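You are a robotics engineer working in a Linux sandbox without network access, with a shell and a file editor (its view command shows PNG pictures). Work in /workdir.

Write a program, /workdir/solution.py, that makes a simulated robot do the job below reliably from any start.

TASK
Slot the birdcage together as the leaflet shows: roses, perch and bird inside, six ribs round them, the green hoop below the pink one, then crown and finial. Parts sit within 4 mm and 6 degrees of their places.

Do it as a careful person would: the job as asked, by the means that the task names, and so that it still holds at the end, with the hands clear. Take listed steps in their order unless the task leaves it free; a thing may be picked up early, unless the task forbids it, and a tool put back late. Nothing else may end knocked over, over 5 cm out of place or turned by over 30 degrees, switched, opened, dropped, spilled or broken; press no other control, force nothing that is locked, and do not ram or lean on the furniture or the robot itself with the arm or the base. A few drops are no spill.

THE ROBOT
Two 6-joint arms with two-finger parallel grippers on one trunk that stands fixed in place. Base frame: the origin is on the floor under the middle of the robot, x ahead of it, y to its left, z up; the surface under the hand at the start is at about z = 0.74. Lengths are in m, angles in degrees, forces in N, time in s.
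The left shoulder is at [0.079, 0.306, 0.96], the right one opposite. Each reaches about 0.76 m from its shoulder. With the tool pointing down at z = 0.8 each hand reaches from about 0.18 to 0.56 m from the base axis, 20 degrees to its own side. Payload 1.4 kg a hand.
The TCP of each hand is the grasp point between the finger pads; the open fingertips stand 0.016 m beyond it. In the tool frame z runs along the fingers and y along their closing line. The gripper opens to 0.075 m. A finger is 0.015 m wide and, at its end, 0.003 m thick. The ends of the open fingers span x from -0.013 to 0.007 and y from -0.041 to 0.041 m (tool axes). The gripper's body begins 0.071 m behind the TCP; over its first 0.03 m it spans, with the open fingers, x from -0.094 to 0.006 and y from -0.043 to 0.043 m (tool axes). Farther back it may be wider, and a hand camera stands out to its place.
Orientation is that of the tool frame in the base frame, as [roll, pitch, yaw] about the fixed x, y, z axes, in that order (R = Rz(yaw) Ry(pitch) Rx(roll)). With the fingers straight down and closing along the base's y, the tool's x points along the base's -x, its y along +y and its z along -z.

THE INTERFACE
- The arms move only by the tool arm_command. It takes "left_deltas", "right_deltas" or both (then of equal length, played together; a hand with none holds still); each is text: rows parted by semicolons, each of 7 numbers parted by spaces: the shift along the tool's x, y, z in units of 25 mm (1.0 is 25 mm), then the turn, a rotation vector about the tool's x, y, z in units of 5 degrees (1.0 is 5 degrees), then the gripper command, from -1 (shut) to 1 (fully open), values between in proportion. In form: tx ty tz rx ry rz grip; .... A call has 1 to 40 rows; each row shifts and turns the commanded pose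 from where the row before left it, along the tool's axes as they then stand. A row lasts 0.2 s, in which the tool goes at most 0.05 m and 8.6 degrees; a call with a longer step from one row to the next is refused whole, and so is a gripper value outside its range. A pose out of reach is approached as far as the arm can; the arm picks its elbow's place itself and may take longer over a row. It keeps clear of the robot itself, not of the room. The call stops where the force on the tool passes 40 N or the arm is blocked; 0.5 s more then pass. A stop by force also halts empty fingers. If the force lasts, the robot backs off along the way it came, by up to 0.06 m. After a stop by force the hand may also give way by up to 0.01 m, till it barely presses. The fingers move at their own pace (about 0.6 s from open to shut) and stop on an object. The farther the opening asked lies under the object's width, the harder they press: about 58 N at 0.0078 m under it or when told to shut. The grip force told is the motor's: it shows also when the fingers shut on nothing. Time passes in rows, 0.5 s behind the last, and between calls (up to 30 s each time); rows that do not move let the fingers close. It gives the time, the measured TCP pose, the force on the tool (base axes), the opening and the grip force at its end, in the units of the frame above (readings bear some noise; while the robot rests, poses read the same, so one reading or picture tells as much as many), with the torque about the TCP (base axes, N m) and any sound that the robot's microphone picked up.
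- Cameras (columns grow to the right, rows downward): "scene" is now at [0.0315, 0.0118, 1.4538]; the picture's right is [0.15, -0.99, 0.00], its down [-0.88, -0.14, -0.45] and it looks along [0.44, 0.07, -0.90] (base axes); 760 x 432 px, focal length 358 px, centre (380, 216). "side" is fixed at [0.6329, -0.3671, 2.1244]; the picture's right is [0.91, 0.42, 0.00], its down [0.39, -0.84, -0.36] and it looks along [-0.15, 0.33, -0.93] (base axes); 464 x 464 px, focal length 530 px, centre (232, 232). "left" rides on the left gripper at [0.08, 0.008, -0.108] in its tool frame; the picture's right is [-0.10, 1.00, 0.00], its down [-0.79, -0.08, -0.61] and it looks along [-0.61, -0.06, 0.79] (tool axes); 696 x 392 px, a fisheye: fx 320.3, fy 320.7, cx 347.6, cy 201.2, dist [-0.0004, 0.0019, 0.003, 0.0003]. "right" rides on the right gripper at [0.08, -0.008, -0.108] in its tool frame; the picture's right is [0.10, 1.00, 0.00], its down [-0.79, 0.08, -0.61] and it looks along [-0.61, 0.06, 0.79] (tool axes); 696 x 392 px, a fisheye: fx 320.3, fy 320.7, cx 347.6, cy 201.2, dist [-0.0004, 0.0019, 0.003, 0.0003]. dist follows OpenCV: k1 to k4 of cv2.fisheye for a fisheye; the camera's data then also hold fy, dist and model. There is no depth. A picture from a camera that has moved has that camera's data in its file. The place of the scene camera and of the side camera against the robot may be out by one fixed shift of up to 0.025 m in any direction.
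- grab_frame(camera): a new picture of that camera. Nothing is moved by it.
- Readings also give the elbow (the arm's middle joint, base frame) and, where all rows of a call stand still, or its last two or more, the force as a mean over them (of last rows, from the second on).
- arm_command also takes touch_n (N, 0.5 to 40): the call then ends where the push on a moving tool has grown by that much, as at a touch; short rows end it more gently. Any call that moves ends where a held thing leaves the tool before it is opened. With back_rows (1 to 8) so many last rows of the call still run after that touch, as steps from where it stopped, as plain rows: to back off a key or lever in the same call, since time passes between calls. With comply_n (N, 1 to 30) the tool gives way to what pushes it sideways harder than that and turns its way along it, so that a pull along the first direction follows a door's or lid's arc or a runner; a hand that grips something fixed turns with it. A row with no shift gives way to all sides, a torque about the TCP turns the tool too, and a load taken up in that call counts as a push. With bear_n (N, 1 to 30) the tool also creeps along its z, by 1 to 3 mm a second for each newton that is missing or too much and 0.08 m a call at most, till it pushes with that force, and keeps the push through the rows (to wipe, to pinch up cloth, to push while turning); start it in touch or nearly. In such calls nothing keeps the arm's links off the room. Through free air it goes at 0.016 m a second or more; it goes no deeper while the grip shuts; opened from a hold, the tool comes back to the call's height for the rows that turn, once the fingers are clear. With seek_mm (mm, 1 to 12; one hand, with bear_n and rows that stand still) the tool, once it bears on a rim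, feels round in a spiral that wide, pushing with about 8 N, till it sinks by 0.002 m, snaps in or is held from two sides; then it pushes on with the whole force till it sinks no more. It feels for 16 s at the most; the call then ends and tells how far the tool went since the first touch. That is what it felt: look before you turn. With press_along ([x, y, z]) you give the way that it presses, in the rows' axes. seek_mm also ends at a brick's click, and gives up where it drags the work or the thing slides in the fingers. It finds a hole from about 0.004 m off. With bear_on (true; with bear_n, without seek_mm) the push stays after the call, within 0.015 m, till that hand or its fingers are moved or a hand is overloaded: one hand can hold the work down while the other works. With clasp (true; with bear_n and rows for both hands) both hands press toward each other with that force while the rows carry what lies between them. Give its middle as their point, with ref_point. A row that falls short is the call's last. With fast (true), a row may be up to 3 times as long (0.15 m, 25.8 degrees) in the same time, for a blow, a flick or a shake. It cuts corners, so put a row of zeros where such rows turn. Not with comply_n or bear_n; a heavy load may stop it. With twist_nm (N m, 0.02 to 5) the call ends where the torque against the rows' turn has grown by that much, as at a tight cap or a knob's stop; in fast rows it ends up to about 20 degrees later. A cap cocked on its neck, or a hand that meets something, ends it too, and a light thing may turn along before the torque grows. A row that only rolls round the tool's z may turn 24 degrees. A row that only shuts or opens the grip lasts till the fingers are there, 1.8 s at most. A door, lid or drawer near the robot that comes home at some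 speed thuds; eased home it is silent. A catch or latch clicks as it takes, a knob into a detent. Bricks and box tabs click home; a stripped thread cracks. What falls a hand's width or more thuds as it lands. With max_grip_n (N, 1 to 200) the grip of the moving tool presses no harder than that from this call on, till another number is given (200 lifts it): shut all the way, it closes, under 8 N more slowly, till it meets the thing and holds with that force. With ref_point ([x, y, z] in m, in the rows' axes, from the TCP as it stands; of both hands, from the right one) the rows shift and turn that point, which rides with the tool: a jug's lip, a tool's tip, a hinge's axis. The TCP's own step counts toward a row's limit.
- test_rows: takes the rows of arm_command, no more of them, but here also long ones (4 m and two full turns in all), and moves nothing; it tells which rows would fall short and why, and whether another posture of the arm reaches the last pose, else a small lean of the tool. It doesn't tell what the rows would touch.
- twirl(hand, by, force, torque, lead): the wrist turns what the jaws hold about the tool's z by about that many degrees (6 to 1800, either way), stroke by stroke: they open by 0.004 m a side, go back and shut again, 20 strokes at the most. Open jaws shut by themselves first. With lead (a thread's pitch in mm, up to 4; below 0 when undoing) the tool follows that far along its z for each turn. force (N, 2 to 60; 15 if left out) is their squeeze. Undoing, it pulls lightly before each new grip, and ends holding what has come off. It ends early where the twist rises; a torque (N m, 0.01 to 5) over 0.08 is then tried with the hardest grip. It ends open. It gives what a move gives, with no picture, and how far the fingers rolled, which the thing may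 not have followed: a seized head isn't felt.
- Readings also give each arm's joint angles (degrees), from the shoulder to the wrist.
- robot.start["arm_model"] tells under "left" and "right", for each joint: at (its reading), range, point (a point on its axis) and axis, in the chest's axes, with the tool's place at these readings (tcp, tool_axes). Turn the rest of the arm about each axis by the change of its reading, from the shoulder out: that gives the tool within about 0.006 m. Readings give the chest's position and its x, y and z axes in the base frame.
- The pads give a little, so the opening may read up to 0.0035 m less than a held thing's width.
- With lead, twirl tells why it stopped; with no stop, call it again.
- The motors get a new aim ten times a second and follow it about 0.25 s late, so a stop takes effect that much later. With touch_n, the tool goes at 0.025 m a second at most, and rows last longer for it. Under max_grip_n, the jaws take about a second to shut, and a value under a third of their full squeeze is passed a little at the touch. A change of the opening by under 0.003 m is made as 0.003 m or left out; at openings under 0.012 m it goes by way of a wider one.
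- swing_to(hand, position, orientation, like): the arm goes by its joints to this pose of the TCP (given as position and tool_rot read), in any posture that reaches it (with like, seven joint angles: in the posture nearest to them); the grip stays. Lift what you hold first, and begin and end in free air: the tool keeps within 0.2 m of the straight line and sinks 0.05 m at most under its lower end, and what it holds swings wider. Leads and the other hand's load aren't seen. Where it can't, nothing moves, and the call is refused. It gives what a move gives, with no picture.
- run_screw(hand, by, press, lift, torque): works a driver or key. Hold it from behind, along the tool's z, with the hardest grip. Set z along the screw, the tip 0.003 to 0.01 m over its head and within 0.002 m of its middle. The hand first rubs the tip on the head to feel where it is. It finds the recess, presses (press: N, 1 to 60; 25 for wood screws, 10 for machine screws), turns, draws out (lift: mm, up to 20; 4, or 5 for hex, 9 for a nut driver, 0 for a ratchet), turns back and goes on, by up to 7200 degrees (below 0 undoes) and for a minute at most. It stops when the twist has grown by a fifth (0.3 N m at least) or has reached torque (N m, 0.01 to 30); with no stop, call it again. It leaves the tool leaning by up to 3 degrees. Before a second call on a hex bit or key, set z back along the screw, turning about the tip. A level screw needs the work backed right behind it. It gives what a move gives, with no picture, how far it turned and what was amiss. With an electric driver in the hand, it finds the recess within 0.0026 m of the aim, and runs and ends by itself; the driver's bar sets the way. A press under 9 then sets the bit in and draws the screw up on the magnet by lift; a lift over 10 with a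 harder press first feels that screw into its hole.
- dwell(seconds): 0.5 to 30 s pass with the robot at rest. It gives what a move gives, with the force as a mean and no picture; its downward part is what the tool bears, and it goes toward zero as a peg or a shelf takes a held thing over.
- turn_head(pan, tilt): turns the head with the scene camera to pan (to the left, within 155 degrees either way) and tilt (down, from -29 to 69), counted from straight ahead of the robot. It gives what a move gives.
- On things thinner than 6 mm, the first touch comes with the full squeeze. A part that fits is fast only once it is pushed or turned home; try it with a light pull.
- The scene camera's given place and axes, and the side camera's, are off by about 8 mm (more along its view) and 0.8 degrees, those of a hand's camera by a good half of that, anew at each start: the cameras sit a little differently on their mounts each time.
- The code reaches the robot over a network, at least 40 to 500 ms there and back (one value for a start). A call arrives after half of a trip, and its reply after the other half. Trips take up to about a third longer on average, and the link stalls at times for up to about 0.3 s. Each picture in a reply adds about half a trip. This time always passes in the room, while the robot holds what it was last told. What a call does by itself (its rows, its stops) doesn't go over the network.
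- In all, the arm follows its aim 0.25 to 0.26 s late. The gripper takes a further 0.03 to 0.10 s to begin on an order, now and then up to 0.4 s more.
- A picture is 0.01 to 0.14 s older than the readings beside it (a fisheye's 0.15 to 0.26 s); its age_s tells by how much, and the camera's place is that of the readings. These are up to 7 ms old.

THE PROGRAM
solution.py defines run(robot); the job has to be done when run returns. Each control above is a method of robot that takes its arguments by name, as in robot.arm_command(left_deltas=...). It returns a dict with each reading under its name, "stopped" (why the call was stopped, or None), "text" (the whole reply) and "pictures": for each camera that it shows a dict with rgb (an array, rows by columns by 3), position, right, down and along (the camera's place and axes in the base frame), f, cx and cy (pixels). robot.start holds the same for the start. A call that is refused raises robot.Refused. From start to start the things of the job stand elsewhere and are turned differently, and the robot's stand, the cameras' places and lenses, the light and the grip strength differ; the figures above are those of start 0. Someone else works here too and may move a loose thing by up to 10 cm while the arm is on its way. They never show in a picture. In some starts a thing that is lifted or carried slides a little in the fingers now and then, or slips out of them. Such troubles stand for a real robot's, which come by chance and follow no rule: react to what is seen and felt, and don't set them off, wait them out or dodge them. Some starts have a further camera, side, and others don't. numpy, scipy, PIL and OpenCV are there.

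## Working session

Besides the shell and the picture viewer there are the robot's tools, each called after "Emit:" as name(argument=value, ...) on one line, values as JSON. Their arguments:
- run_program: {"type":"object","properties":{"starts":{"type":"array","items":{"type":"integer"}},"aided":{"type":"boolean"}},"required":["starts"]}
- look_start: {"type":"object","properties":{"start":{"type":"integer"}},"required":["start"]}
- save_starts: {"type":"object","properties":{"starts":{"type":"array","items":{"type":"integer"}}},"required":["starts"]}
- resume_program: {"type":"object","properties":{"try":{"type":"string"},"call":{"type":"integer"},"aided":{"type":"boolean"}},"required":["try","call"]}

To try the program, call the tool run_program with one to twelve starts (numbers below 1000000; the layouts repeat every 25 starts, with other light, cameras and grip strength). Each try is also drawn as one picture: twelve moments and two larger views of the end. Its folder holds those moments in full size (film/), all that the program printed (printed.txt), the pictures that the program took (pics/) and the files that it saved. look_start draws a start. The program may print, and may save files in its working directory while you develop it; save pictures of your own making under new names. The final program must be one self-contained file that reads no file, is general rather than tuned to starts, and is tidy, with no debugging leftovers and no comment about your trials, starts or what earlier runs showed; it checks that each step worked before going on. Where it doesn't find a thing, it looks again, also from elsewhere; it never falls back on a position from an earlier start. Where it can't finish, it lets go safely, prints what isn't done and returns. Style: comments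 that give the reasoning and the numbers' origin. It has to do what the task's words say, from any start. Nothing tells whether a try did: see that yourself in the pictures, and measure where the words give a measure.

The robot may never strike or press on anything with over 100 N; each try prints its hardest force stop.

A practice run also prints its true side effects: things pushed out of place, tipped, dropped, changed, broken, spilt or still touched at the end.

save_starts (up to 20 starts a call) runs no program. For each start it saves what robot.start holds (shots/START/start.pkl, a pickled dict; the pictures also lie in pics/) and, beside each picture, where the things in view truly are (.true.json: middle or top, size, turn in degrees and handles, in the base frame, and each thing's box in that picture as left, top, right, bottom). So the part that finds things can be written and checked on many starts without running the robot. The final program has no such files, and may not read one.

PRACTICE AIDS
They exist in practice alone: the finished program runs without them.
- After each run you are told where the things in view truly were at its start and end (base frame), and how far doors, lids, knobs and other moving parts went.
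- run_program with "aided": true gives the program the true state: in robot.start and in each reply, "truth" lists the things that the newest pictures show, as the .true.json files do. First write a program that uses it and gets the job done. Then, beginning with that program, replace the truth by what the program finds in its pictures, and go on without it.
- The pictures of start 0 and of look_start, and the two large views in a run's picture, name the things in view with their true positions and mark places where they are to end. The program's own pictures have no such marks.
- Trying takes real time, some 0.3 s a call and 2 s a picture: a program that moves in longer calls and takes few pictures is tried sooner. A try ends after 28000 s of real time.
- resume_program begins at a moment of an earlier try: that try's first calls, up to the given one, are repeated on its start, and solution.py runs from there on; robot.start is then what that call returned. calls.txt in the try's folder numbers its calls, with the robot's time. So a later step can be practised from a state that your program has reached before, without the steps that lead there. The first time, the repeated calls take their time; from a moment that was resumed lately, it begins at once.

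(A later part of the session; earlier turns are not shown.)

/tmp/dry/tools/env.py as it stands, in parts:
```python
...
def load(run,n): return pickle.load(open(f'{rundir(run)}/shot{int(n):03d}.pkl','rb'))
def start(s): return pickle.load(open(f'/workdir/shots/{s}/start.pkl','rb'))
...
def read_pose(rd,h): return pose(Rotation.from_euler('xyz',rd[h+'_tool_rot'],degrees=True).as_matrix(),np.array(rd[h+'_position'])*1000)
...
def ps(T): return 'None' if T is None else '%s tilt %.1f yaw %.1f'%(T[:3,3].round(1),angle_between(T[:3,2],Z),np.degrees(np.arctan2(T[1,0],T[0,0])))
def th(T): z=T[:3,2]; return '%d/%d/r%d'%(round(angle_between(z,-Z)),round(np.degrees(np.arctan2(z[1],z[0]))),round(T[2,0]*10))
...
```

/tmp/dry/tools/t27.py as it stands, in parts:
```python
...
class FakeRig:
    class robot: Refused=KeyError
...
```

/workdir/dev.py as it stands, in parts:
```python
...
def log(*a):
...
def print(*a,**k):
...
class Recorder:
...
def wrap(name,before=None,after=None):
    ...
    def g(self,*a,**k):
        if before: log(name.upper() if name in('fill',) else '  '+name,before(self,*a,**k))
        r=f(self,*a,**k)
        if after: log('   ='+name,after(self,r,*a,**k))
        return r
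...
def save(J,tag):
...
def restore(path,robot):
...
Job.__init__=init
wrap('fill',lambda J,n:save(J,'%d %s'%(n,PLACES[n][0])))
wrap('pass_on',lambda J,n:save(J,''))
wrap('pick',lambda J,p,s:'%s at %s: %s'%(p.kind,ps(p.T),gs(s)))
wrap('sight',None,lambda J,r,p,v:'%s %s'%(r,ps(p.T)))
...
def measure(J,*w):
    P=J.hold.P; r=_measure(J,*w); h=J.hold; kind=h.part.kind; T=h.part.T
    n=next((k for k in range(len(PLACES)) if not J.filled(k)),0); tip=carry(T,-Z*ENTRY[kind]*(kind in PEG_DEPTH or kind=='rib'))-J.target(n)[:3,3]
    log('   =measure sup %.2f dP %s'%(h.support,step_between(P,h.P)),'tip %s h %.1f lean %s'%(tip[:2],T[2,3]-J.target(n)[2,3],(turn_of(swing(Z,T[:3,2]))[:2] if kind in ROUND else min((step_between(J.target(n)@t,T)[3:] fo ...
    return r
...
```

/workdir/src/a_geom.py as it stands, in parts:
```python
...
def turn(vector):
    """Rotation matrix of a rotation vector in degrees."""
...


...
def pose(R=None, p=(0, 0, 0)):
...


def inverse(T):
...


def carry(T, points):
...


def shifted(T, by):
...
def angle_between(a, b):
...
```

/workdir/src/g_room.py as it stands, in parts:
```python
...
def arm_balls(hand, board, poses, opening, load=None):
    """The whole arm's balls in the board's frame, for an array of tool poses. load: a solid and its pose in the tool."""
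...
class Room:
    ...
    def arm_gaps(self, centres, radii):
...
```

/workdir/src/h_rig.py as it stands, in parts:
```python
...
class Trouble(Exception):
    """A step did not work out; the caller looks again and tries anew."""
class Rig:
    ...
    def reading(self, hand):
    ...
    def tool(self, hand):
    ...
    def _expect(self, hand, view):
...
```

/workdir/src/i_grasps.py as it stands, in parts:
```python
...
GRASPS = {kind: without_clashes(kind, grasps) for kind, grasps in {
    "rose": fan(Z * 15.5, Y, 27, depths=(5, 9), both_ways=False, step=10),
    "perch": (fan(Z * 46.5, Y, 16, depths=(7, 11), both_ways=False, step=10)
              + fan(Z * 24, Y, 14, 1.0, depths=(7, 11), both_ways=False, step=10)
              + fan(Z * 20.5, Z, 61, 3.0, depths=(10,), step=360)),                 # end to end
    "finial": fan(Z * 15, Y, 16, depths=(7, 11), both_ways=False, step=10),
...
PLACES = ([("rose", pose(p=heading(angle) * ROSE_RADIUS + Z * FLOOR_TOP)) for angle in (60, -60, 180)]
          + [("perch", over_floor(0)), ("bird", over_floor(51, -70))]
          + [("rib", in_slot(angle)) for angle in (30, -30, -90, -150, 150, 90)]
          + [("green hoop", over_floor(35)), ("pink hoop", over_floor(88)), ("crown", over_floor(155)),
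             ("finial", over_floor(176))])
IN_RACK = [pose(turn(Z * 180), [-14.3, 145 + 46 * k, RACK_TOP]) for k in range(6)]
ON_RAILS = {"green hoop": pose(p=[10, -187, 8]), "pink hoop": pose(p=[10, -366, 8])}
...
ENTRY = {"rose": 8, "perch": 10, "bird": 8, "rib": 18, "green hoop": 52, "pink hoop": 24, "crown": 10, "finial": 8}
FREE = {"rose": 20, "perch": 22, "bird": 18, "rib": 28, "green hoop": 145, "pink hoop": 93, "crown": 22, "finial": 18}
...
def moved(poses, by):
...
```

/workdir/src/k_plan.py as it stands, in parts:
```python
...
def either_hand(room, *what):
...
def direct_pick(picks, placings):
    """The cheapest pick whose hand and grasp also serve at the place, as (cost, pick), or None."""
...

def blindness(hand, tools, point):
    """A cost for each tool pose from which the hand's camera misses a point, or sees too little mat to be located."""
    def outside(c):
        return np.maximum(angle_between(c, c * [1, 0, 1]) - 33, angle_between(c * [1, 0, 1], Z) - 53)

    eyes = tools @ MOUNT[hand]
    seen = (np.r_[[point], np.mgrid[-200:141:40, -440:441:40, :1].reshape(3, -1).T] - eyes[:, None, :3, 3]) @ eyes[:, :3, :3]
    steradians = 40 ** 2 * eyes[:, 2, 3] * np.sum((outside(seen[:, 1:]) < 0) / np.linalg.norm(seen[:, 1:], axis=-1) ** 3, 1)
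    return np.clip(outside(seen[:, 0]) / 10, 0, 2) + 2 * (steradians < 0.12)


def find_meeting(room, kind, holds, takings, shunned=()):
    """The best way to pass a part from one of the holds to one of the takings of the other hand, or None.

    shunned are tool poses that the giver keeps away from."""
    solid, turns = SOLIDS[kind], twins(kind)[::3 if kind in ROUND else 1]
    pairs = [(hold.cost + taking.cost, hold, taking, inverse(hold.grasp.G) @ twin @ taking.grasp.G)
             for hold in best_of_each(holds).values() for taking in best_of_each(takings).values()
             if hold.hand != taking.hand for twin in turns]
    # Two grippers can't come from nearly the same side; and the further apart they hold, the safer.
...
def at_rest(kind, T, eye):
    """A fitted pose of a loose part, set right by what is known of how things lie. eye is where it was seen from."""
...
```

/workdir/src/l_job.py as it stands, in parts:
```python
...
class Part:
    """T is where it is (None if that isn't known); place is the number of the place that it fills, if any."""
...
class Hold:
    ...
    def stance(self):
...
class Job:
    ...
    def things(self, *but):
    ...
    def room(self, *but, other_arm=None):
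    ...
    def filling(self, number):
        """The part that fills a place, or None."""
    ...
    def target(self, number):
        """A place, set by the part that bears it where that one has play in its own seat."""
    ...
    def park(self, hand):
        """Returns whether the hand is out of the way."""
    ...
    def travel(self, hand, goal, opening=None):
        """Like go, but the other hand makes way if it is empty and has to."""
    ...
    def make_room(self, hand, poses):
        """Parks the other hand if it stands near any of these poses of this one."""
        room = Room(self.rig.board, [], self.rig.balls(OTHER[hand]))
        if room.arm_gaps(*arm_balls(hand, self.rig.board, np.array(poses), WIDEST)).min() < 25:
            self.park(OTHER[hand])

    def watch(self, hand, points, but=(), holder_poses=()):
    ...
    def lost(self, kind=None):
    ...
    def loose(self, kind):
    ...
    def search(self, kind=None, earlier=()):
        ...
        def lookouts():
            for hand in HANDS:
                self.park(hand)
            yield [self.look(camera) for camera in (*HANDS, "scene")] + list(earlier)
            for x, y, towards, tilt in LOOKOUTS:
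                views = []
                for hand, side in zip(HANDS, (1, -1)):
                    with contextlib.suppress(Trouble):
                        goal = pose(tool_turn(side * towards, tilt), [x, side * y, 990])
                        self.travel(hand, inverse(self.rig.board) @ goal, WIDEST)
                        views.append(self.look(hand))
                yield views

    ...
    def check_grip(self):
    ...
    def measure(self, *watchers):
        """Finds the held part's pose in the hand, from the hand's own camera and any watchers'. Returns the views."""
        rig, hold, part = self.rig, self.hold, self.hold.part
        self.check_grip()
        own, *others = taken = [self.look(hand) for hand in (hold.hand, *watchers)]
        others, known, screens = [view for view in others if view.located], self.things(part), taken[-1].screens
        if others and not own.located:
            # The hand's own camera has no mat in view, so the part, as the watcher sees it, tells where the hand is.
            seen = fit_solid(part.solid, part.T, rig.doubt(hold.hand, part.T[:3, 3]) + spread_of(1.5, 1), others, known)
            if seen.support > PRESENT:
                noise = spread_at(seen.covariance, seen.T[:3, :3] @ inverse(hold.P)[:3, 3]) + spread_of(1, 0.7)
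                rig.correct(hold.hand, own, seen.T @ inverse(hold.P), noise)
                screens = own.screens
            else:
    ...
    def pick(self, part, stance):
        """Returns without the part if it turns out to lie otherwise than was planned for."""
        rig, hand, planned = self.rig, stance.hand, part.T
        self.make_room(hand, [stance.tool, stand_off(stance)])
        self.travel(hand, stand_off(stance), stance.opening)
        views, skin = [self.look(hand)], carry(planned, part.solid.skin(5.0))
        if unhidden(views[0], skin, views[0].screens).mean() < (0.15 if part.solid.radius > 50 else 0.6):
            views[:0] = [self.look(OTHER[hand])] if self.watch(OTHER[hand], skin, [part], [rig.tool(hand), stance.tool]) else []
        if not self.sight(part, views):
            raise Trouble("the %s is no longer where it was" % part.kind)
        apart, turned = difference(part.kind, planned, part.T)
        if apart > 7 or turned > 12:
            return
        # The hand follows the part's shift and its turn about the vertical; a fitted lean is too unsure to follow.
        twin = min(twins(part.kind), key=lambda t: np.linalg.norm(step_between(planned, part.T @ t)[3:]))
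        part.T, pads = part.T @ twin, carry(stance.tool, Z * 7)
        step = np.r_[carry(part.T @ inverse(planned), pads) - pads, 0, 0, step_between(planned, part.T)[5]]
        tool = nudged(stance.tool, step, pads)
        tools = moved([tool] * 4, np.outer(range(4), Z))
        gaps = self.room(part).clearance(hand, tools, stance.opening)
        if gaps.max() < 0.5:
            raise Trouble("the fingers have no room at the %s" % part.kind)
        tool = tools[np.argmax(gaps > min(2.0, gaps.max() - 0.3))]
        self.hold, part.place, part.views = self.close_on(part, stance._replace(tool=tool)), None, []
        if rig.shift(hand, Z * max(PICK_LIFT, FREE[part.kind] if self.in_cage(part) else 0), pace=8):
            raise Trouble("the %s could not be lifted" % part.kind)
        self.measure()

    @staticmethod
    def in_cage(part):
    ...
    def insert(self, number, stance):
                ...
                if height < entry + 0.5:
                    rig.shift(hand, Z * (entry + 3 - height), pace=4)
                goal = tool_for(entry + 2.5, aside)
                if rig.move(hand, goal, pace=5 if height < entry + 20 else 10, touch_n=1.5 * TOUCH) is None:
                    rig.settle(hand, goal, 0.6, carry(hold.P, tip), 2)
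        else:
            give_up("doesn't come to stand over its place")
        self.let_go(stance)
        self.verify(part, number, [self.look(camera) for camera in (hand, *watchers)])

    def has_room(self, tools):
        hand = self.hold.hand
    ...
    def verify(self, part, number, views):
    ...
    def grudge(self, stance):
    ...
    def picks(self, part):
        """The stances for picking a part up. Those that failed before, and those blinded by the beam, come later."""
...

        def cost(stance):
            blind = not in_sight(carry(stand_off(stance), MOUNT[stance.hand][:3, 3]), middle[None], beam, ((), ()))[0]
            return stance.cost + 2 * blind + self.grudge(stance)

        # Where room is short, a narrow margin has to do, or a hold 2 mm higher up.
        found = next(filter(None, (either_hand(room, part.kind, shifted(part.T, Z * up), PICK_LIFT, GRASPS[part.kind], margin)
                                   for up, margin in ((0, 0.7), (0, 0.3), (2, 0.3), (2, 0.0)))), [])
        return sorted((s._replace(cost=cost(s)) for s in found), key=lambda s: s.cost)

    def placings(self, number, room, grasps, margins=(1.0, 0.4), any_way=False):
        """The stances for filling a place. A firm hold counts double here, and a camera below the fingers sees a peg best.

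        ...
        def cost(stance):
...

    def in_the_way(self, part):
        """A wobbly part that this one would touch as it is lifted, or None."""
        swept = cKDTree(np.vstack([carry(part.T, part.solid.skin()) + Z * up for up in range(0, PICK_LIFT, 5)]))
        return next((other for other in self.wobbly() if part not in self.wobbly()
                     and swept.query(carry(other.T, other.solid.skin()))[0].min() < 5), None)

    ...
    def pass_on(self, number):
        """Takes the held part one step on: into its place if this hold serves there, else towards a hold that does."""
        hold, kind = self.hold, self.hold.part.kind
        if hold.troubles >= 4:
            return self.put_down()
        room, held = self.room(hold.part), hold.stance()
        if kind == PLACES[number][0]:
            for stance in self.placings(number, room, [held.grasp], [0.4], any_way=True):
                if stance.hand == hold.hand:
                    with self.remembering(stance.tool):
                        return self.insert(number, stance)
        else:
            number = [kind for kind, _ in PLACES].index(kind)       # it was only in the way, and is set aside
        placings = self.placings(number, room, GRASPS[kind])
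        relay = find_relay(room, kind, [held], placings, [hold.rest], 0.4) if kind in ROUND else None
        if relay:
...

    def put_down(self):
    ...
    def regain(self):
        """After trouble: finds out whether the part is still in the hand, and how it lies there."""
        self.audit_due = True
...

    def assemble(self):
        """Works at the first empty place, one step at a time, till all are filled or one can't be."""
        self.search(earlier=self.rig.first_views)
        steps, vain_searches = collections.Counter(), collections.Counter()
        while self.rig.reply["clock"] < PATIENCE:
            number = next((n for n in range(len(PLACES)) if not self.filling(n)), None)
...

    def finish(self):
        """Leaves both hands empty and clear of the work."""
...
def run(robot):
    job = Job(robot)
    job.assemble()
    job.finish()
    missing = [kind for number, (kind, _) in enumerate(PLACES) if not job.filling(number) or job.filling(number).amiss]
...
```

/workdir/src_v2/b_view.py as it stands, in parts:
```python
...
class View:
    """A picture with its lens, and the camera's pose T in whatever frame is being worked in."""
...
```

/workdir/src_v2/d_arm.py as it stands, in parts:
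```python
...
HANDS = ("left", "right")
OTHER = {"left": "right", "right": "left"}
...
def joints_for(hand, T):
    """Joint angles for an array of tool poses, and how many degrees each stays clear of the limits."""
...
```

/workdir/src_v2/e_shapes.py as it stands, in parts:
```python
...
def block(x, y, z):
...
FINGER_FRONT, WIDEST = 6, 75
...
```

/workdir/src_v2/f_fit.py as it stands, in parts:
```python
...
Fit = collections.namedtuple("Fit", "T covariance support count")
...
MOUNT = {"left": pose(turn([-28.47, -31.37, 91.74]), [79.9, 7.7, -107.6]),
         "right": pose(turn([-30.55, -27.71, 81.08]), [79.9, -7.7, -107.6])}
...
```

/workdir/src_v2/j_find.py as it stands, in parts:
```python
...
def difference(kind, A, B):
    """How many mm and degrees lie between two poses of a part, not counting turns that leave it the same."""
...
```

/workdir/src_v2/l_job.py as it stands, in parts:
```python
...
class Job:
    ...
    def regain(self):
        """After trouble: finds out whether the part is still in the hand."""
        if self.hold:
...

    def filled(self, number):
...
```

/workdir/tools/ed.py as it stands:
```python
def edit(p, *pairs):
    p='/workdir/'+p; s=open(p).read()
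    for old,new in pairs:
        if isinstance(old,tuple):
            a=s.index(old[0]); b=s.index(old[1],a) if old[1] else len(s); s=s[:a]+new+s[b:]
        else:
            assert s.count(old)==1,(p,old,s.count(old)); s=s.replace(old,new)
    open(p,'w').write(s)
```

```bash
cd /workdir && python - <<'EOF'
exec(open('tools/ed.py').read())
edit('src/k_plan.py',
(('def blindness','def find_meeting'),'''def blindness(eyes, point):
    """A cost for each pose of a hand's camera that misses a point, or has too little mat in view to be located by it."""
    seen = (np.r_[[point], np.mgrid[-200:141:40, -440:441:40, :1].reshape(3, -1).T] - eyes[:, None, :3, 3]) @ eyes[:, :3, :3]
    outside = np.maximum(angle_between(seen, seen * [1, 0, 1]) - 33, angle_between(seen * [1, 0, 1], Z) - 53)
    steradians = 40 ** 2 * eyes[:, 2, 3] * np.sum((outside[:, 1:] < 0) / np.linalg.norm(seen[:, 1:], axis=-1) ** 3, 1)
    return np.clip(outside[:, 0] / 10, 0, 2) + 2 * (steradians < 0.12)


'''))
edit('src/l_job.py',
(('        def cost(stance):\n            turned','    def in_the_way'),'''        def cost(stance):
            turned = difference(kind, place, stance.tool @ inverse(stance.grasp.G))[1] if any_way else 0
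            return (stance.cost + stance.grasp.cost / 2 + max(stance.tool[2, 0] + 0.6, 0) + self.grudge(stance)
                    + (turned > 5) * (3 + turned / 45))

        found = next(filter(None, (either_hand(room, kind, place, FREE[kind], grasps, margin, turns) for margin in margins)), [])
        eyes = moved(np.reshape([s.tool @ MOUNT[s.hand] for s in found], (-1, 4, 4)), Z * ENTRY[kind])
        return sorted((s._replace(cost=cost(s) + blind) for s, blind in zip(found, blindness(eyes, place[:3, 3]))),
                      key=lambda s: s.cost)

'''),
('''        if room.arm_gaps(*arm_balls(hand, self.rig.board, np.array(poses), WIDEST)).min() < 25:
            self.park(OTHER[hand])
''','''        if room.arm_gaps(*arm_balls(hand, self.rig.board, np.array(poses), WIDEST)).min() < 25 and not self.park(OTHER[hand]):
            raise Trouble("the %s hand can't get out of the way" % OTHER[hand])
'''),
('''            for hand in HANDS:
                self.park(hand)
            yield''','''            for hand in 2 * HANDS:      # one may stand in the other's way at first
                self.park(hand)
            yield'''),
('''        for hand in HANDS:
            with contextlib.suppress(Trouble):
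                self.park(hand)''','''        for hand in 2 * HANDS:
            with contextlib.suppress(Trouble):
                self.park(hand)'''),
('''        self.verify(part, number, [self.look(camera) for camera in (hand, *watchers)])

    def has_room''','''        views = [self.look(camera) for camera in (hand, *watchers)]
        if difference(kind, place, self.target(number))[1] < 5:
            self.verify(part, number, views)
        else:
            part.T = self.refit(part, views, 2, 2).T        # the bird was put in facing elsewhere, to be turned next

    def has_room'''),
('''        if hold.troubles >= 4:
            return self.put_down()
''','''        if hold.troubles:
            self.measure()
        if hold.troubles >= 4:
            return self.put_down()
'''),
('''whether the part is still in the hand, and how it lies there."""''','''whether the part is still in the hand."""'''),
('''            try:
                self.measure()
            except Trouble:''','''            try:
                self.check_grip()
            except Trouble:'''),
('''        self.search(earlier=self.rig.first_views)
        steps, vain_searches = collections.Counter(), collections.Counter()
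''','''        steps, vain_searches = collections.Counter(), collections.Counter()
'''),
('''    job.assemble()
''','''    with contextlib.suppress(Trouble):
        job.search(earlier=job.rig.first_views)
    job.assemble()
'''))
edit('dev.py',
("log(name.upper() if name in('fill',) else '  '+name,before(self,*a,**k))","log('  '+name,before(self,*a,**k))"),
("wrap('fill',lambda J,n:save(J,'%d %s'%(n,PLACES[n][0])))\nwrap('pass_on',lambda J,n:save(J,''))\n",
"""_n=[None]
def mark(J,n):
    if n!=_n[0]: _n[0]=n; log('FILL',n,PLACES[n][0],'t=%.0f'%J.rig.reply['clock'])
    return save(J,'')
wrap('fetch',mark); wrap('pass_on',mark); wrap('audit',lambda J:save(J,''))
_refit=Job.refit
def refit(J,p,*a):
    f=_refit(J,p,*a); log('   =refit',p.kind,'sup %.2f n %d'%(f.support,f.count),'off',(f.T-PLACES[p.place][1])[:3,3] if p.place is not None else '',np.round(difference(p.kind,PLACES[p.place][1],f.T)[1],1) if p.place is not None else ps(f.T)); return f
Job.refit=refit
"""),
("if not J.filled(k))","if not J.filling(k))"))
open('exp.py','w').write('''PATIENCE=1900
_run=run
def run(robot):
    if robot.start['clock']>0:
        J=restore(open('/workdir/resume.txt').read().strip(),robot); J.assemble(); J.finish()
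    else: _run(robot)
''')
open('tools/t46.py','w').write('''# kinematic dry run with travel. usage: t46.py [-v] layouts...
exec(open('/workdir/tools/env.py').read())
PIC=start(0)['pictures']; BASE={h:View(PIC[h]) for h in HANDS}
class Bot:
    Refused=KeyError
    def __init__(s,st): s.T={h:read_pose(st,h) for h in HANDS}; s.w=dict.fromkeys(HANDS,75.); s.block=dict.fromkeys(HANDS,0.); s.clock=0; s.n=0; s.rows=0; s.trace=[]
    def reply(s):
        r=dict(stopped=None,clock=s.clock)
        for h in HANDS: r.update({h+'_position':s.T[h][:3,3]/1000,h+'_tool_rot':Rotation.from_matrix(s.T[h][:3,:3]).as_euler('xyz',degrees=True),h+'_grip_width':s.w[h]/1000})
        return r
    def arm_command(s,**k):
        h='left' if 'left_deltas' in k else 'right'; rows=np.array([x.split() for x in k[h+'_deltas'].split(';')],float)
        for r in rows:
            assert np.linalg.norm(r[:3])*25<50 and np.linalg.norm(r[3:6])*5<8.6
            s.T[h]=s.T[h]@pose(turn(r[3:6]*5),r[:3]*25); s.w[h]=max((r[6]+1)*37.5,s.block[h]); s.trace.append((h,s.T[h]))
            if joints_for(h,s.T[h])[1]<-1: print('  OUT OF REACH',h,joints_for(h,s.T[h]))
        s.clock+=.2*len(rows)+.8; s.n+=1; s.rows+=len(rows); return s.reply()
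class NoError:
    last_joints=np.zeros(6)
    def true_pose(s,r): return r,np.eye(6)
    def reading_for(s,T): return T
    def moved_to(s,r): pass
class FakeRig(Rig):
    def __init__(s,n,board):
        s.robot=Bot(start(n)); s.reply=s.robot.reply(); s.board=board; s.error={h:NoError() for h in HANDS}; s.mount=MOUNT; s.aim={h:s.reading(h) for h in HANDS}; s.asked=dict.fromkeys(HANDS,WIDEST); s.pics=0
    def look(s,h,things=()):
        v=copy.copy(BASE[h]); s._expect(h,v); v.located=True; s.pics+=1; return v
def levelled(k,T): return at_rest(k,T,T[:3,3]+Z*100)
def gs(s): return '%s w%d @%s %s o%d c%.1f'%(s.hand[0],s.grasp.width,str(carry(s.grasp.G,Z*7).round().astype(int).tolist()).replace(' ',''),th(s.tool),s.opening,s.cost)
_fw=find_way; _gr=grow_route
def grow_route(*a):
    t=time.time(); r=_gr(*a); print('[RRT %s %.0fs]'%(r and len(r),time.time()-t),end=' '); return r
def find_way(*a):
    if len(a)==7: print('[HALF]',end=' ')
    return _fw(*a)
class Dry(Job):
    def __init__(s,n):
        d=pickle.load(open('/workdir/layouts/%d.pkl'%n,'rb')); s.rig=FakeRig(n,d['board']); s.hold=None; s.failed=[]; s.audit_due=False; s.parts=[Part(k) for k,_ in PLACES]; s.n=n; s.last=None; s.t0=time.time()
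        for k,T in d['parts']+[('rib',T) for T in IN_RACK]+list(ON_RAILS.items()): s.lost(k)[0].T=levelled(k,T)
        for h in HANDS: s.park(h)
    def sight(s,p,v): p.T=levelled(p.kind,p.T); return True
    def refit(s,p,*a): return Fit(p.T,np.eye(6),.9,100)
    def measure(s,*w):
        h=s.hold; g=s.rig; T=g.tool(h.hand)@h.P
        if s.goal is not None and T[2,3]<s.goal: g.robot.T[h.hand]=shifted(g.robot.T[h.hand],Z*(s.goal-T[2,3])); g.reply=g.robot.reply(); g.aim[h.hand]=g.reading(h.hand)
        s.things(); return [s.look(c) for c in (h.hand,*w)]
    goal=None
    def close_on(s,p,st): s.rig.robot.block[st.hand]=st.grasp.width; h=Job.close_on(s,p,st); s.rig.robot.block[OTHER[st.hand]]=0; return h
    def let_go(s,st): s.rig.robot.block[st.hand]=0; Job.let_go(s,st)
    def fetch(s,n):
        if n!=s.last: print('\\n%d %s t%d/%ds:'%(s.n,PLACES[n][0][:6],s.rig.robot.clock,time.time()-s.t0),end=' '); s.last=n
        Job.fetch(s,n)
    def pick(s,p,st): print('PICK',p.kind[0],gs(st),end=' '); Job.pick(s,p,st)
    def hand_over(s,m): print('-> meet %.1f'%m.cost,th(m.giver_tool),gs(m.taker),end=' '); Job.hand_over(s,m)
    def set_down(s,st): print('-> down',th(st.tool),end=' '); Job.set_down(s,st)
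    def insert(s,n,st):
        print('-> in',th(st.tool),'o%d c%.1f'%(st.opening,st.cost),end=' '); s.goal=s.target(n)[2,3]
        try: Job.insert(s,n,st)
        finally: s.goal=None
    def watch(s,*a):
        r=Job.watch(s,*a)
        if not r: print('[NO WATCH]',end=' ')
        return r
    def search(s,kind=None,earlier=()): raise SystemExit('search')
    def regain(s):
        s.tr=getattr(s,'tr',0)+1; Job.regain(s)
        if s.tr>6: raise SystemExit('too many')
def fit_solid(solid,T,*a,**k): return Fit(T,np.eye(6),.9,100)
if __name__=='__main__':
  for n in [int(a) for a in sys.argv[1:] if a.isdigit()]:
    J=Dry(n)
    try: J.assemble(); J.finish()
    except SystemExit as e: print(e)
    b=J.rig.robot; print('\\n%d DONE %d/15 clock %d calls %d rows %d pics %d cpu %d'%(n,sum(p.place is not None for p in J.parts),b.clock,b.n,b.rows,J.rig.pics,time.time()-J.t0),flush=True)
''')
EOF
export OMP_NUM_THREADS=1 OPENBLAS_NUM_THREADS=1; (python tools/t46.py 11 > /tmp/a.txt 2>&1 &); python tools/t46.py 23 > /tmp/b.txt 2>&1; sleep 5; cat /tmp/a.txt /tmp/b.txt | cut -c1-260
```

```text
11 rose t4/1s: PICK r r w27 @[-2,0,16] 50/60/r-8 o45 c1.3 -> in 50/60/r-8 o45 c1.7 
11 rose t32/4s: PICK r l w27 @[1,0,18] 9/155/r2 o45 c1.6 -> down 9/35/r2 PICK r r w27 @[-2,0,15] 1/-145/r0 o45 c1.6 -> in 60/30/r-9 o45 c1.7 
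11 rose t86/10s: PICK r l w27 @[2,0,17] 19/-178/r3 o45 c1.7 -> down 19/32/r3 PICK r l w27 @[-2,0,15] 1/-148/r0 o45 c1.7 -> in 60/-60/r-9 o45 c1.7 
11 perch t140/17s: PICK p l w14 @[4,0,25] 1/-7/r0 o32 c2.5 -> down 1/-67/r0 PICK p r w16 @[-4,0,47] 21/-67/r4 o34 c2.4 -> in 70/45/r-9 o34 c1.4 
11 bird t200/26s: PICK b l w53 @[0,5,23] 14/-158/r2 o71 c4.6 -> meet 6.7 55/-120/r0 r w22 @[1,0,14] 59/-5/r6 o40 c1.7 -> in 30/110/r-5 o40 c1.7 [RRT 3 0s] 
11 rib t254/32s: PICK r l w4 @[1,0,45] 60/0/r-9 o22 c1.7 -> meet 6.7 55/-100/r-8 r w4 @[-35,0,144] 35/80/r-6 o22 c3.5 -> in 30/30/r-5 o22 c1.0 
11 rib t309/38s: PICK r l w4 @[-32,0,151] 15/0/r-3 o22 c2.5 -> meet 9.7 75/-80/r0 r w18 @[5,-9,20] 16/-52/r3 o36 c5.4 [RRT 4 0s] -> in 60/60/r-9 o36 c2.9 
11 rib t366/42s: PICK r r w4 @[1,0,45] 60/0/r-9 o22 c1.1 -> in 60/90/r-9 o22 c1.0 
11 rib t398/45s: PICK r l w4 @[1,0,70] 45/0/r-7 o22 c1.1 -> in 45/30/r-7 o22 c1.1 
11 rib t425/47s: PICK r l w4 @[1,0,70] 45/0/r-7 o22 c1.2 -> in 45/-30/r-7 o22 c1.1 
11 rib t448/50s: PICK r l w4 @[1,0,70] 45/0/r-7 o22 c1.0 -> in 45/-90/r-7 o22 c1.1 
11 green  t471/53s: PICK g l w14 @[-95,0,5] 40/0/r-6 o32 c2.2 [RRT 3 0s] -> in 40/0/r-6 o32 c1.7 
11 pink h t508/55s: PICK p r w14 @[-89,0,5] 30/0/r-5 o32 c2.4 -> in 30/0/r-5 o32 c1.2 
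11 crown t540/58s: PICK c l w55 @[-3,0,12] 30/-90/r-5 o73 c2.8 -> in 30/-30/r-5 o73 c1.4 
11 finial t571/60s: PICK f l w16 @[-2,0,14] 40/-105/r-6 o34 c1.1 [RRT 4 1s] -> in 40/-45/r-6 o34 c2.0 [RRT 4 1s] 
11 DONE 15/15 clock 608 calls 244 rows 2066 pics 182 cpu 64

23 rose t4/0s: PICK r l w27 @[-2,0,16] 30/-75/r-5 o45 c1.4 -> in 30/15/r-5 o45 c1.8 
23 rose t31/4s: PICK r r w27 @[-2,0,16] 40/90/r-6 o45 c1.8 -> in 40/-30/r-6 o45 c1.7 
23 rose t60/7s: PICK r l w27 @[-1,0,18] 10/180/r2 o45 c1.3 -> in 10/45/r2 o45 c2.3 
23 perch t90/10s: PICK p l w14 @[4,0,26] 11/-28/r-2 o32 c2.7 -> down 11/-58/r-2 PICK p r w16 @[-4,0,47] 21/-58/r4 o34 c2.4 -> in 70/45/r-9 o34 c1.4 
23 bird t146/18s: PICK b r w23 @[9,5,19] 14/178/r1 o41 c5.8 -> in 82/97/r-5 o41 c8.4 PICK b r w22 @[0,0,14] 45/20/r-7 o40 c1.5 -> in 45/110/r-7 o40 c1.5 
23 rib t213/25s: PICK r l w4 @[1,0,45] 60/0/r-9 o22 c1.7 -> meet 6.7 55/-100/r-8 r w4 @[-35,0,144] 35/80/r-6 o22 c3.5 -> in 30/30/r-5 o22 c1.0 
23 rib t266/31s: PICK r l w4 @[-32,0,151] 15/0/r-3 o22 c2.5 -> meet 9.6 75/-80/r0 r w18 @[5,-9,20] 16/-52/r3 o36 c5.2 [RRT 4 1s] -> in 60/60/r-9 o36 c2.7 
23 rib t323/37s: PICK r r w4 @[1,0,45] 60/0/r-9 o22 c1.2 -> in 60/90/r-9 o22 c1.0 
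23 rib t355/42s: PICK r l w4 @[1,0,70] 45/0/r-7 o22 c1.1 -> in 45/30/r-7 o22 c1.1 
23 rib t383/44s: PICK r l w4 @[1,0,70] 45/0/r-7 o22 c1.2 -> in 45/-30/r-7 o22 c1.1 
23 rib t405/46s: PICK r l w4 @[1,0,70] 45/0/r-7 o22 c1.0 -> in 45/-90/r-7 o22 c1.1 
23 green  t429/48s: PICK g l w14 @[-96,0,4] 50/0/r-8 o32 c2.4 [RRT 3 0s] -> in 50/0/r-8 o32 c1.3 
23 pink h t465/51s: PICK p r w14 @[-89,0,5] 30/0/r-5 o32 c2.4 -> in 30/0/r-5 o32 c1.2 
23 crown t498/54s: PICK c l w55 @[-4,0,11] 40/-105/r-6 o73 c3.1 -> in 40/-30/r-6 o73 c1.3 
23 finial t529/57s: PICK f r w16 @[-1,0,13] 50/135/r-8 o34 c1.4 -> in 50/90/r-8 o34 c2.0 [RRT 3 0s] 
23 DONE 15/15 clock 571 calls 231 rows 1931 pics 180 cpu 60
```

```bash
cd /workdir && export OMP_NUM_THREADS=1 OPENBLAS_NUM_THREADS=1 && cat > tools/t47.py <<'EOF'
# options for ribs 5 and 6 by board position
exec(open('/workdir/tools/t46.py').read().split("if __name__")[0])
for n in map(int,sys.argv[1:]):
    J=Dry(n)
    for k in range(5): p=J.loose(PLACES[k][0])[0]; p.T=PLACES[k][1]; p.place=k
    print('layout',n,J.rig.board[:2,3].round())
    for k in (5,6):
        ribs=sorted(J.loose('rib'),key=lambda p:-p.T[1,3]); part=ribs[0]
        pl=J.placings(k,J.room(),GRASPS['rib']); picks=J.picks(part); room=J.room(part)
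        groups=collections.defaultdict(list)
        for s in pl:
            c=carry(s.grasp.G,Z*7); groups[s.hand,s.grasp.width,int(round(c[2]/24))].append(s)
        for key,g in groups.items():
            m=find_meeting(room,'rib',picks,g); d=direct_pick(picks,g)
            print(' ',k,gs(g[0]),'|',('meet %.1f %s -> %s | in %s'%(m.cost,gs(m.hold),gs(m.taker),th(next(s for s in g if s.grasp is m.taker.grasp).tool))) if m else None,'DIRECT %.1f'%d[0] if d else '')
        part.T=PLACES[k][1]; part.place=k
EOF
(python tools/t47.py 11 2 3 13 > /tmp/a.txt 2>&1 &); python tools/t47.py 5 7 0 17 > /tmp/b.txt 2>&1; sleep 10; cat /tmp/a.txt /tmp/b.txt | cut -c1-200
```

```text
layout 11 [435.  20.]
  5 r w4 @[-6,0,115] 30/30/r-5 o22 c2.2 | meet 12.0 l w4 @[3,0,74] 75/0/r-10 o22 c4.9 -> r w4 @[-8,0,120] 45/100/r-7 o22 c3.0 | in 45/30/r-7 
  5 l w4 @[-6,0,115] 30/30/r-5 o22 c2.4 | None 
  5 l w4 @[-5,0,95] 15/30/r-3 o22 c2.7 | None 
  5 r w4 @[-35,0,144] 30/30/r-5 o22 c3.5 | meet 8.3 l w4 @[1,0,45] 60/0/r-9 o22 c1.7 -> r w4 @[-35,0,144] 35/80/r-6 o22 c3.5 | in 30/30/r-5 
  5 l w4 @[-34,0,144] 45/30/r-7 o22 c4.3 | None 
  5 r w4 @[1,0,96] 75/30/r-10 o22 c4.8 | meet 15.0 l w4 @[7,0,22] 60/0/r-9 o22 c2.6 -> r w4 @[-5,0,99] 60/100/r-9 o22 c5.1 | in 75/30/r-10 
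  6 l w4 @[-6,0,115] 30/-30/r-5 o22 c3.0 | None 
  6 r w14 @[1,-1,73] 60/60/r-9 o32 c3.0 | meet 13.3 l w4 @[-32,0,151] 15/0/r-3 o22 c2.5 -> r w14 @[1,-9,73] 4/17/r0 o32 c6.3 | in 75/60/r-10 
  6 r w12 @[2,-9,56] 60/60/r-9 o30 c3.6 | None 
  6 r w4 @[-6,0,115] 30/-30/r-5 o22 c4.2 | None 
  6 r w18 @[5,-9,20] 60/60/r-9 o36 c5.3 | meet 12.2 l w4 @[-32,0,151] 15/0/r-3 o22 c2.5 -> r w18 @[5,-9,20] 16/-52/r3 o36 c5.3 | in 60/60/r-9 
layout 2 [435. -80.]
  5 r w4 @[-5,0,95] 15/30/r-3 o22 c1.7 | meet 11.8 l w12 @[2,1,60] 60/-90/r9 o30 c3.1 -> r w4 @[1,0,96] 30/53/r-1 o22 c5.0 | in 75/30/r-10 
  5 r w4 @[-6,0,115] 30/30/r-5 o22 c2.0 | meet 10.7 l w12 @[2,-10,60] 60/-90/r9 o30 c4.1 -> r w4 @[-8,0,120] 39/1/r4 o22 c3.0 | in 45/30/r-7 
  5 r w4 @[-35,0,144] 30/30/r-5 o22 c3.5 | meet 8.8 l w4 @[1,0,45] 60/0/r-9 o22 c2.1 -> r w4 @[-35,0,144] 35/100/r-6 o22 c3.5 | in 30/30/r-5 
  5 l w4 @[-3,0,102] 45/30/r7 o22 c5.5 | None 
  5 l w4 @[-6,0,122] 60/30/r9 o22 c5.7 | None 
  6 r w4 @[-5,0,95] 15/-30/r-3 o22 c2.1 | None 
  6 r w14 @[1,-1,73] 60/60/r-9 o32 c3.0 | meet 13.3 l w4 @[-32,0,151] 15/0/r-3 o22 c2.5 -> r w14 @[1,-9,73] 4/17/r0 o32 c6.2 | in 75/60/r-10 
  6 r w4 @[-6,0,115] 30/-30/r-5 o22 c3.0 | meet 11.5 l w12 @[2,-10,60] 60/-90/r9 o30 c2.7 -> r w4 @[-8,0,121] 53/-11/r8 o22 c3.1 | in 30/-30/r-5 
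  6 r w12 @[2,-9,56] 60/60/r-9 o30 c3.6 | None 
  6 r w4 @[-2,0,71] 0/-30/r0 o22 c4.9 | None 
  6 r w18 @[5,-9,20] 60/60/r-9 o36 c5.3 | meet 12.2 l w4 @[-32,0,151] 15/0/r-3 o22 c2.5 -> r w18 @[5,-9,20] 16/-52/r3 o36 c5.3 | in 60/60/r-9 
  6 r w4 @[-36,0,151] 15/-30/r-3 o14 c8.9 | meet 13.7 l w4 @[1,0,45] 60/0/r-9 o22 c1.9 -> r w4 @[-36,0,151] 29/26/r0 o22 c8.9 | in 15/-30/r-3 
layout 3 [535. -80.]
  5 r w4 @[-5,0,115] 45/30/r-7 o22 c2.6 | meet 8.7 l w4 @[3,0,74] 75/0/r-10 o22 c1.9 -> r w4 @[-8,0,120] 45/100/r-7 o22 c3.0 | in 45/30/r-7 
  5 r w4 @[-35,0,144] 30/30/r-5 o22 c4.1 | meet 7.8 l w4 @[5,0,50] 60/0/r-9 o22 c1.2 -> r w4 @[-35,0,144] 33/34/r-3 o22 c4.1 | in 30/30/r-5 
  5 r w4 @[1,0,96] 75/30/r-10 o22 c4.8 | meet 13.7 l w4 @[7,0,22] 60/0/r-9 o22 c1.9 -> r w4 @[-5,0,99] 66/77/r-8 o22 c5.1 | in 75/30/r-10 
  5 l w4 @[-2,0,117] 90/30/r-10 o22 c9.0 | None 
  6 r w14 @[1,-1,73] 60/60/r-9 o32 c3.0 | meet 13.7 l w4 @[-32,0,150] 30/0/r-5 o22 c2.3 -> r w14 @[1,-9,73] 8/25/r0 o32 c6.2 | in 75/60/r-10 
  6 r w12 @[2,-9,56] 60/60/r-9 o30 c3.6 | None 
  6 r w18 @[5,-9,20] 60/60/r-9 o36 c5.3 | meet 12.1 l w4 @[-32,0,150] 30/0/r-5 o22 c2.3 -> r w18 @[5,-9,20] 17/-148/r0 o36 c5.3 | in 60/60/r-9 
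layout 13 [ 485. -130.]
  5 r w4 @[-6,0,115] 30/30/r-5 o22 c2.0 | meet 9.7 l w4 @[3,0,74] 75/0/r-10 o22 c2.9 -> r w4 @[-8,0,120] 45/100/r-7 o22 c3.0 | in 45/30/r-7 
  5 r w4 @[-5,0,95] 15/30/r-3 o22 c3.4 | meet 10.7 l w12 @[2,1,60] 60/-90/r9 o30 c2.3 -> r w4 @[1,0,96] 30/73/r-1 o22 c4.9 | in 75/30/r-10 
  5 r w4 @[-35,0,144] 30/30/r-5 o22 c3.5 | meet 7.7 l w4 @[1,0,45] 60/0/r-9 o22 c1.3 -> r w4 @[-35,0,144] 45/55/r-6 o22 c3.5 | in 30/30/r-5 
  6 r w4 @[-5,0,95] 15/-30/r-3 o22 c2.4 | meet 12.9 l w14 @[1,-9,77] 75/-90/r10 o32 c4.9 -> r w4 @[-4,0,102] 72/41/r2 o22 c2.8 | in 15/-30/r-3 
  6 r w4 @[-6,0,115] 30/-30/r-5 o22 c3.0 | meet 11.4 l w14 @[1,1,77] 75/-90/r10 o32 c4.5 -> r w4 @[-8,0,121] 70/57/r1 o22 c3.1 | in 30/-30/r-5 
  6 r w14 @[1,-1,73] 60/60/r-9 o32 c3.0 | meet 13.7 l w4 @[-32,0,151] 15/0/r-3 o22 c2.9 -> r w14 @[1,-9,73] 4/17/r0 o32 c6.3 | in 75/60/r-10 
  6 r w12 @[2,-9,56] 60/60/r-9 o30 c3.6 | None 
  6 r w18 @[5,-9,20] 60/60/r-9 o36 c5.3 | meet 12.1 l w4 @[-32,0,150] 30/0/r-5 o22 c2.3 -> r w18 @[5,-9,20] 17/-148/r0 o36 c5.3 | in 60/60/r-9 
  6 r w4 @[-36,0,151] 15/-30/r-3 o14 c10.1 | meet 13.9 l w4 @[1,0,45] 60/0/r-9 o22 c1.2 -> r w4 @[-36,0,151] 34/39/r-4 o22 c10.1 | in 15/-30/r-3 
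layout 5 [435. -30.]
  5 r w4 @[-6,0,115] 30/30/r-5 o22 c2.0 | meet 14.1 l w12 @[2,2,59] 30/-90/r5 o30 c2.0 -> r w4 @[-8,0,119] 23/61/r-3 o22 c6.2 | in 75/30/r-10 
  5 l w4 @[-5,0,115] 45/30/r-7 o22 c3.0 | None 
  5 r w4 @[-35,0,144] 30/30/r-5 o22 c3.5 | meet 8.7 l w4 @[1,0,45] 60/0/r-9 o22 c2.0 -> r w4 @[-35,0,144] 33/54/r-3 o22 c3.5 | in 30/30/r-5 
  5 l w4 @[-3,0,102] 45/30/r7 o22 c4.3 | None 
  5 r w4 @[1,0,96] 75/30/r-10 o22 c4.9 | meet 14.0 l w18 @[5,-10,23] 45/-90/r7 o36 c3.1 -> r w4 @[-5,0,99] 26/56/r-2 o22 c5.2 | in 75/30/r-10 
  5 l w4 @[-34,0,144] 45/30/r-7 o22 c5.1 | None 
  6 r w4 @[-5,0,95] 15/-30/r-3 o22 c2.6 | None 
  6 r w14 @[1,-1,73] 60/60/r-9 o32 c3.0 | meet 13.3 l w4 @[-32,0,151] 15/0/r-3 o22 c2.5 -> r w14 @[1,-9,73] 4/17/r0 o32 c6.3 | in 75/60/r-10 
  6 r w4 @[-6,0,115] 30/-30/r-5 o22 c3.2 | meet 13.4 l w12 @[2,-10,60] 60/-90/r9 o30 c4.6 -> r w4 @[-8,0,121] 49/-15/r6 o22 c3.3 | in 30/-30/r-5 
  6 l w4 @[-6,0,115] 30/-30/r-5 o22 c3.2 | None 
  6 r w12 @[2,-9,56] 60/60/r-9 o30 c3.6 | None 
  6 r w18 @[5,-9,20] 60/60/r-9 o36 c5.3 | meet 12.0 l w4 @[-32,0,151] 15/0/r-3 o22 c2.5 -> r w18 @[5,-9,20] 16/-52/r3 o36 c5.3 | in 60/60/r-9 
layout 7 [ 435. -130.]
  5 r w4 @[-5,0,95] 15/30/r-3 o22 c1.6 | meet 11.0 l w12 @[2,1,60] 60/-90/r9 o30 c2.0 -> r w4 @[1,0,96] 15/19/r1 o22 c5.1 | in 75/30/r-10 
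  5 r w4 @[-6,0,115] 30/30/r-5 o22 c2.0 | meet 9.5 l w12 @[2,-10,60] 60/-90/r9 o30 c2.6 -> r w4 @[-8,0,120] 39/1/r4 o22 c3.0 | in 45/30/r-7 
  5 r w4 @[-35,0,144] 30/30/r-5 o22 c3.5 | meet 8.6 l w4 @[1,0,45] 60/0/r-9 o22 c1.9 -> r w4 @[-35,0,144] 35/100/r-6 o22 c3.5 | in 30/30/r-5 
  6 r w4 @[-5,0,95] 15/-30/r-3 o22 c1.9 | meet 11.6 l w14 @[1,-9,77] 75/-90/r10 o32 c3.5 -> r w4 @[-4,0,102] 72/61/r2 o22 c2.2 | in 15/-30/r-3 
  6 r w4 @[-8,0,115] 15/-30/r-3 o22 c2.8 | meet 10.6 l w14 @[1,-9,77] 75/-90/r10 o32 c3.5 -> r w4 @[-8,0,121] 62/9/r4 o22 c3.0 | in 30/-30/r-5 
  6 r w14 @[1,-1,73] 60/60/r-9 o32 c3.0 | meet 14.0 l w4 @[-32,0,151] 15/0/r-3 o22 c2.6 -> r w14 @[1,-9,73] 4/17/r0 o32 c6.3 | in 75/60/r-10 
  6 r w12 @[2,-9,56] 60/60/r-9 o30 c3.6 | None 
  6 r w18 @[5,-9,20] 60/60/r-9 o36 c5.3 | meet 12.6 l w4 @[-32,0,151] 15/0/r-3 o22 c2.6 -> r w18 @[5,-9,20] 24/-151/r1 o36 c5.3 | in 60/60/r-9 
  6 r w4 @[-36,0,151] 15/-30/r-3 o14 c8.2 | meet 12.9 l w4 @[1,0,45] 60/0/r-9 o22 c1.6 -> r w4 @[-36,0,151] 34/59/r-4 o22 c8.2 | in 15/-30/r-3 
layout 0 [435.  70.]
  5 l w4 @[-5,0,95] 15/30/r-3 o22 c1.9 | None 
  5 l w4 @[-6,0,115] 30/30/r-5 o22 c2.1 | None 
  5 r w4 @[-5,0,115] 45/30/r-7 o22 c2.6 | meet 9.4 l w4 @[3,0,74] 75/0/r-10 o22 c2.4 -> r w4 @[-8,0,120] 45/80/r-7 o22 c3.0 | in 45/30/r-7 
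  5 l w4 @[-35,0,144] 30/30/r-5 o22 c3.8 | None 
  5 r w4 @[-34,0,144] 45/30/r-7 o22 c4.1 | meet 8.6 l w4 @[-1,0,70] 60/0/r-9 o22 c1.2 -> r w4 @[-34,0,144] 42/54/r-5 o22 c4.1 | in 45/30/r-7 
  5 r w4 @[1,0,96] 75/30/r-10 o22 c4.8 | meet 14.3 l w4 @[7,0,22] 60/0/r-9 o22 c2.3 -> r w4 @[-5,0,99] 60/100/r-9 o22 c5.1 | in 75/30/r-10 
  5 l w4 @[-2,0,71] 0/30/r0 o22 c5.2 | None 
  6 l w4 @[-5,0,95] 15/-30/r-3 o22 c2.0 | None 
  6 l w4 @[-6,0,115] 30/-30/r-5 o22 c3.0 | None 
  6 r w14 @[1,-1,73] 60/60/r-9 o32 c3.0 | meet 12.8 l w4 @[-32,0,151] 15/0/r-3 o22 c2.6 -> r w14 @[1,-9,73] 4/17/r0 o32 c6.2 | in 75/60/r-10 
  6 r w12 @[2,-9,56] 60/60/r-9 o30 c3.6 | None 
  6 r w18 @[5,-9,20] 60/60/r-9 o36 c5.3 | meet 11.8 l w4 @[-32,0,151] 15/0/r-3 o22 c2.6 -> r w18 @[5,-9,20] 16/-52/r3 o36 c5.3 | in 60/60/r-9 
  6 l w18 @[5,2,23] 15/60/r3 o36 c7.1 | None 
  6 l w4 @[-36,0,151] 15/-30/r-3 o14 c8.1 | None 
layout 17 [485. -30.]
  5 r w4 @[-6,0,115] 30/30/r-5 o22 c2.4 | meet 10.1 l w4 @[3,0,74] 75/0/r-10 o22 c3.0 -> r w4 @[-8,0,120] 45/80/r-7 o22 c3.0 | in 45/30/r-7 
  5 r w4 @[-35,0,144] 30/30/r-5 o22 c3.6 | meet 7.8 l w4 @[1,0,45] 60/0/r-9 o22 c1.3 -> r w4 @[-35,0,144] 45/55/r-6 o22 c3.6 | in 30/30/r-5 
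  5 r w4 @[1,0,96] 75/30/r-10 o22 c4.8 | meet 14.2 l w4 @[7,0,22] 60/0/r-9 o22 c2.2 -> r w4 @[-5,0,99] 66/77/r-8 o22 c5.1 | in 75/30/r-10 
  5 l w4 @[0,0,120] 45/30/r7 o22 c4.9 | None 
  5 l w4 @[-3,0,102] 45/30/r7 o22 c5.0 | None 
  5 l w4 @[-29,0,149] 45/30/r7 o22 c5.6 | None 
  6 r w14 @[1,-1,73] 60/60/r-9 o32 c3.0 | meet 13.4 l w4 @[-32,0,151] 15/0/r-3 o22 c2.7 -> r w14 @[1,-9,73] 4/17/r0 o32 c6.2 | in 75/60/r-10 
  6 r w12 @[2,-9,56] 60/60/r-9 o30 c3.6 | None 
  6 r w18 @[5,-9,20] 60/60/r-9 o36 c5.3 | meet 12.1 l w4 @[-32,0,150] 30/0/r-5 o22 c2.3 -> r w18 @[5,-9,20] 17/-148/r0 o36 c5.3 | in 60/60/r-9 
  6 r w4 @[-6,0,115] 30/-30/r-5 o22 c5.4 | None 
```

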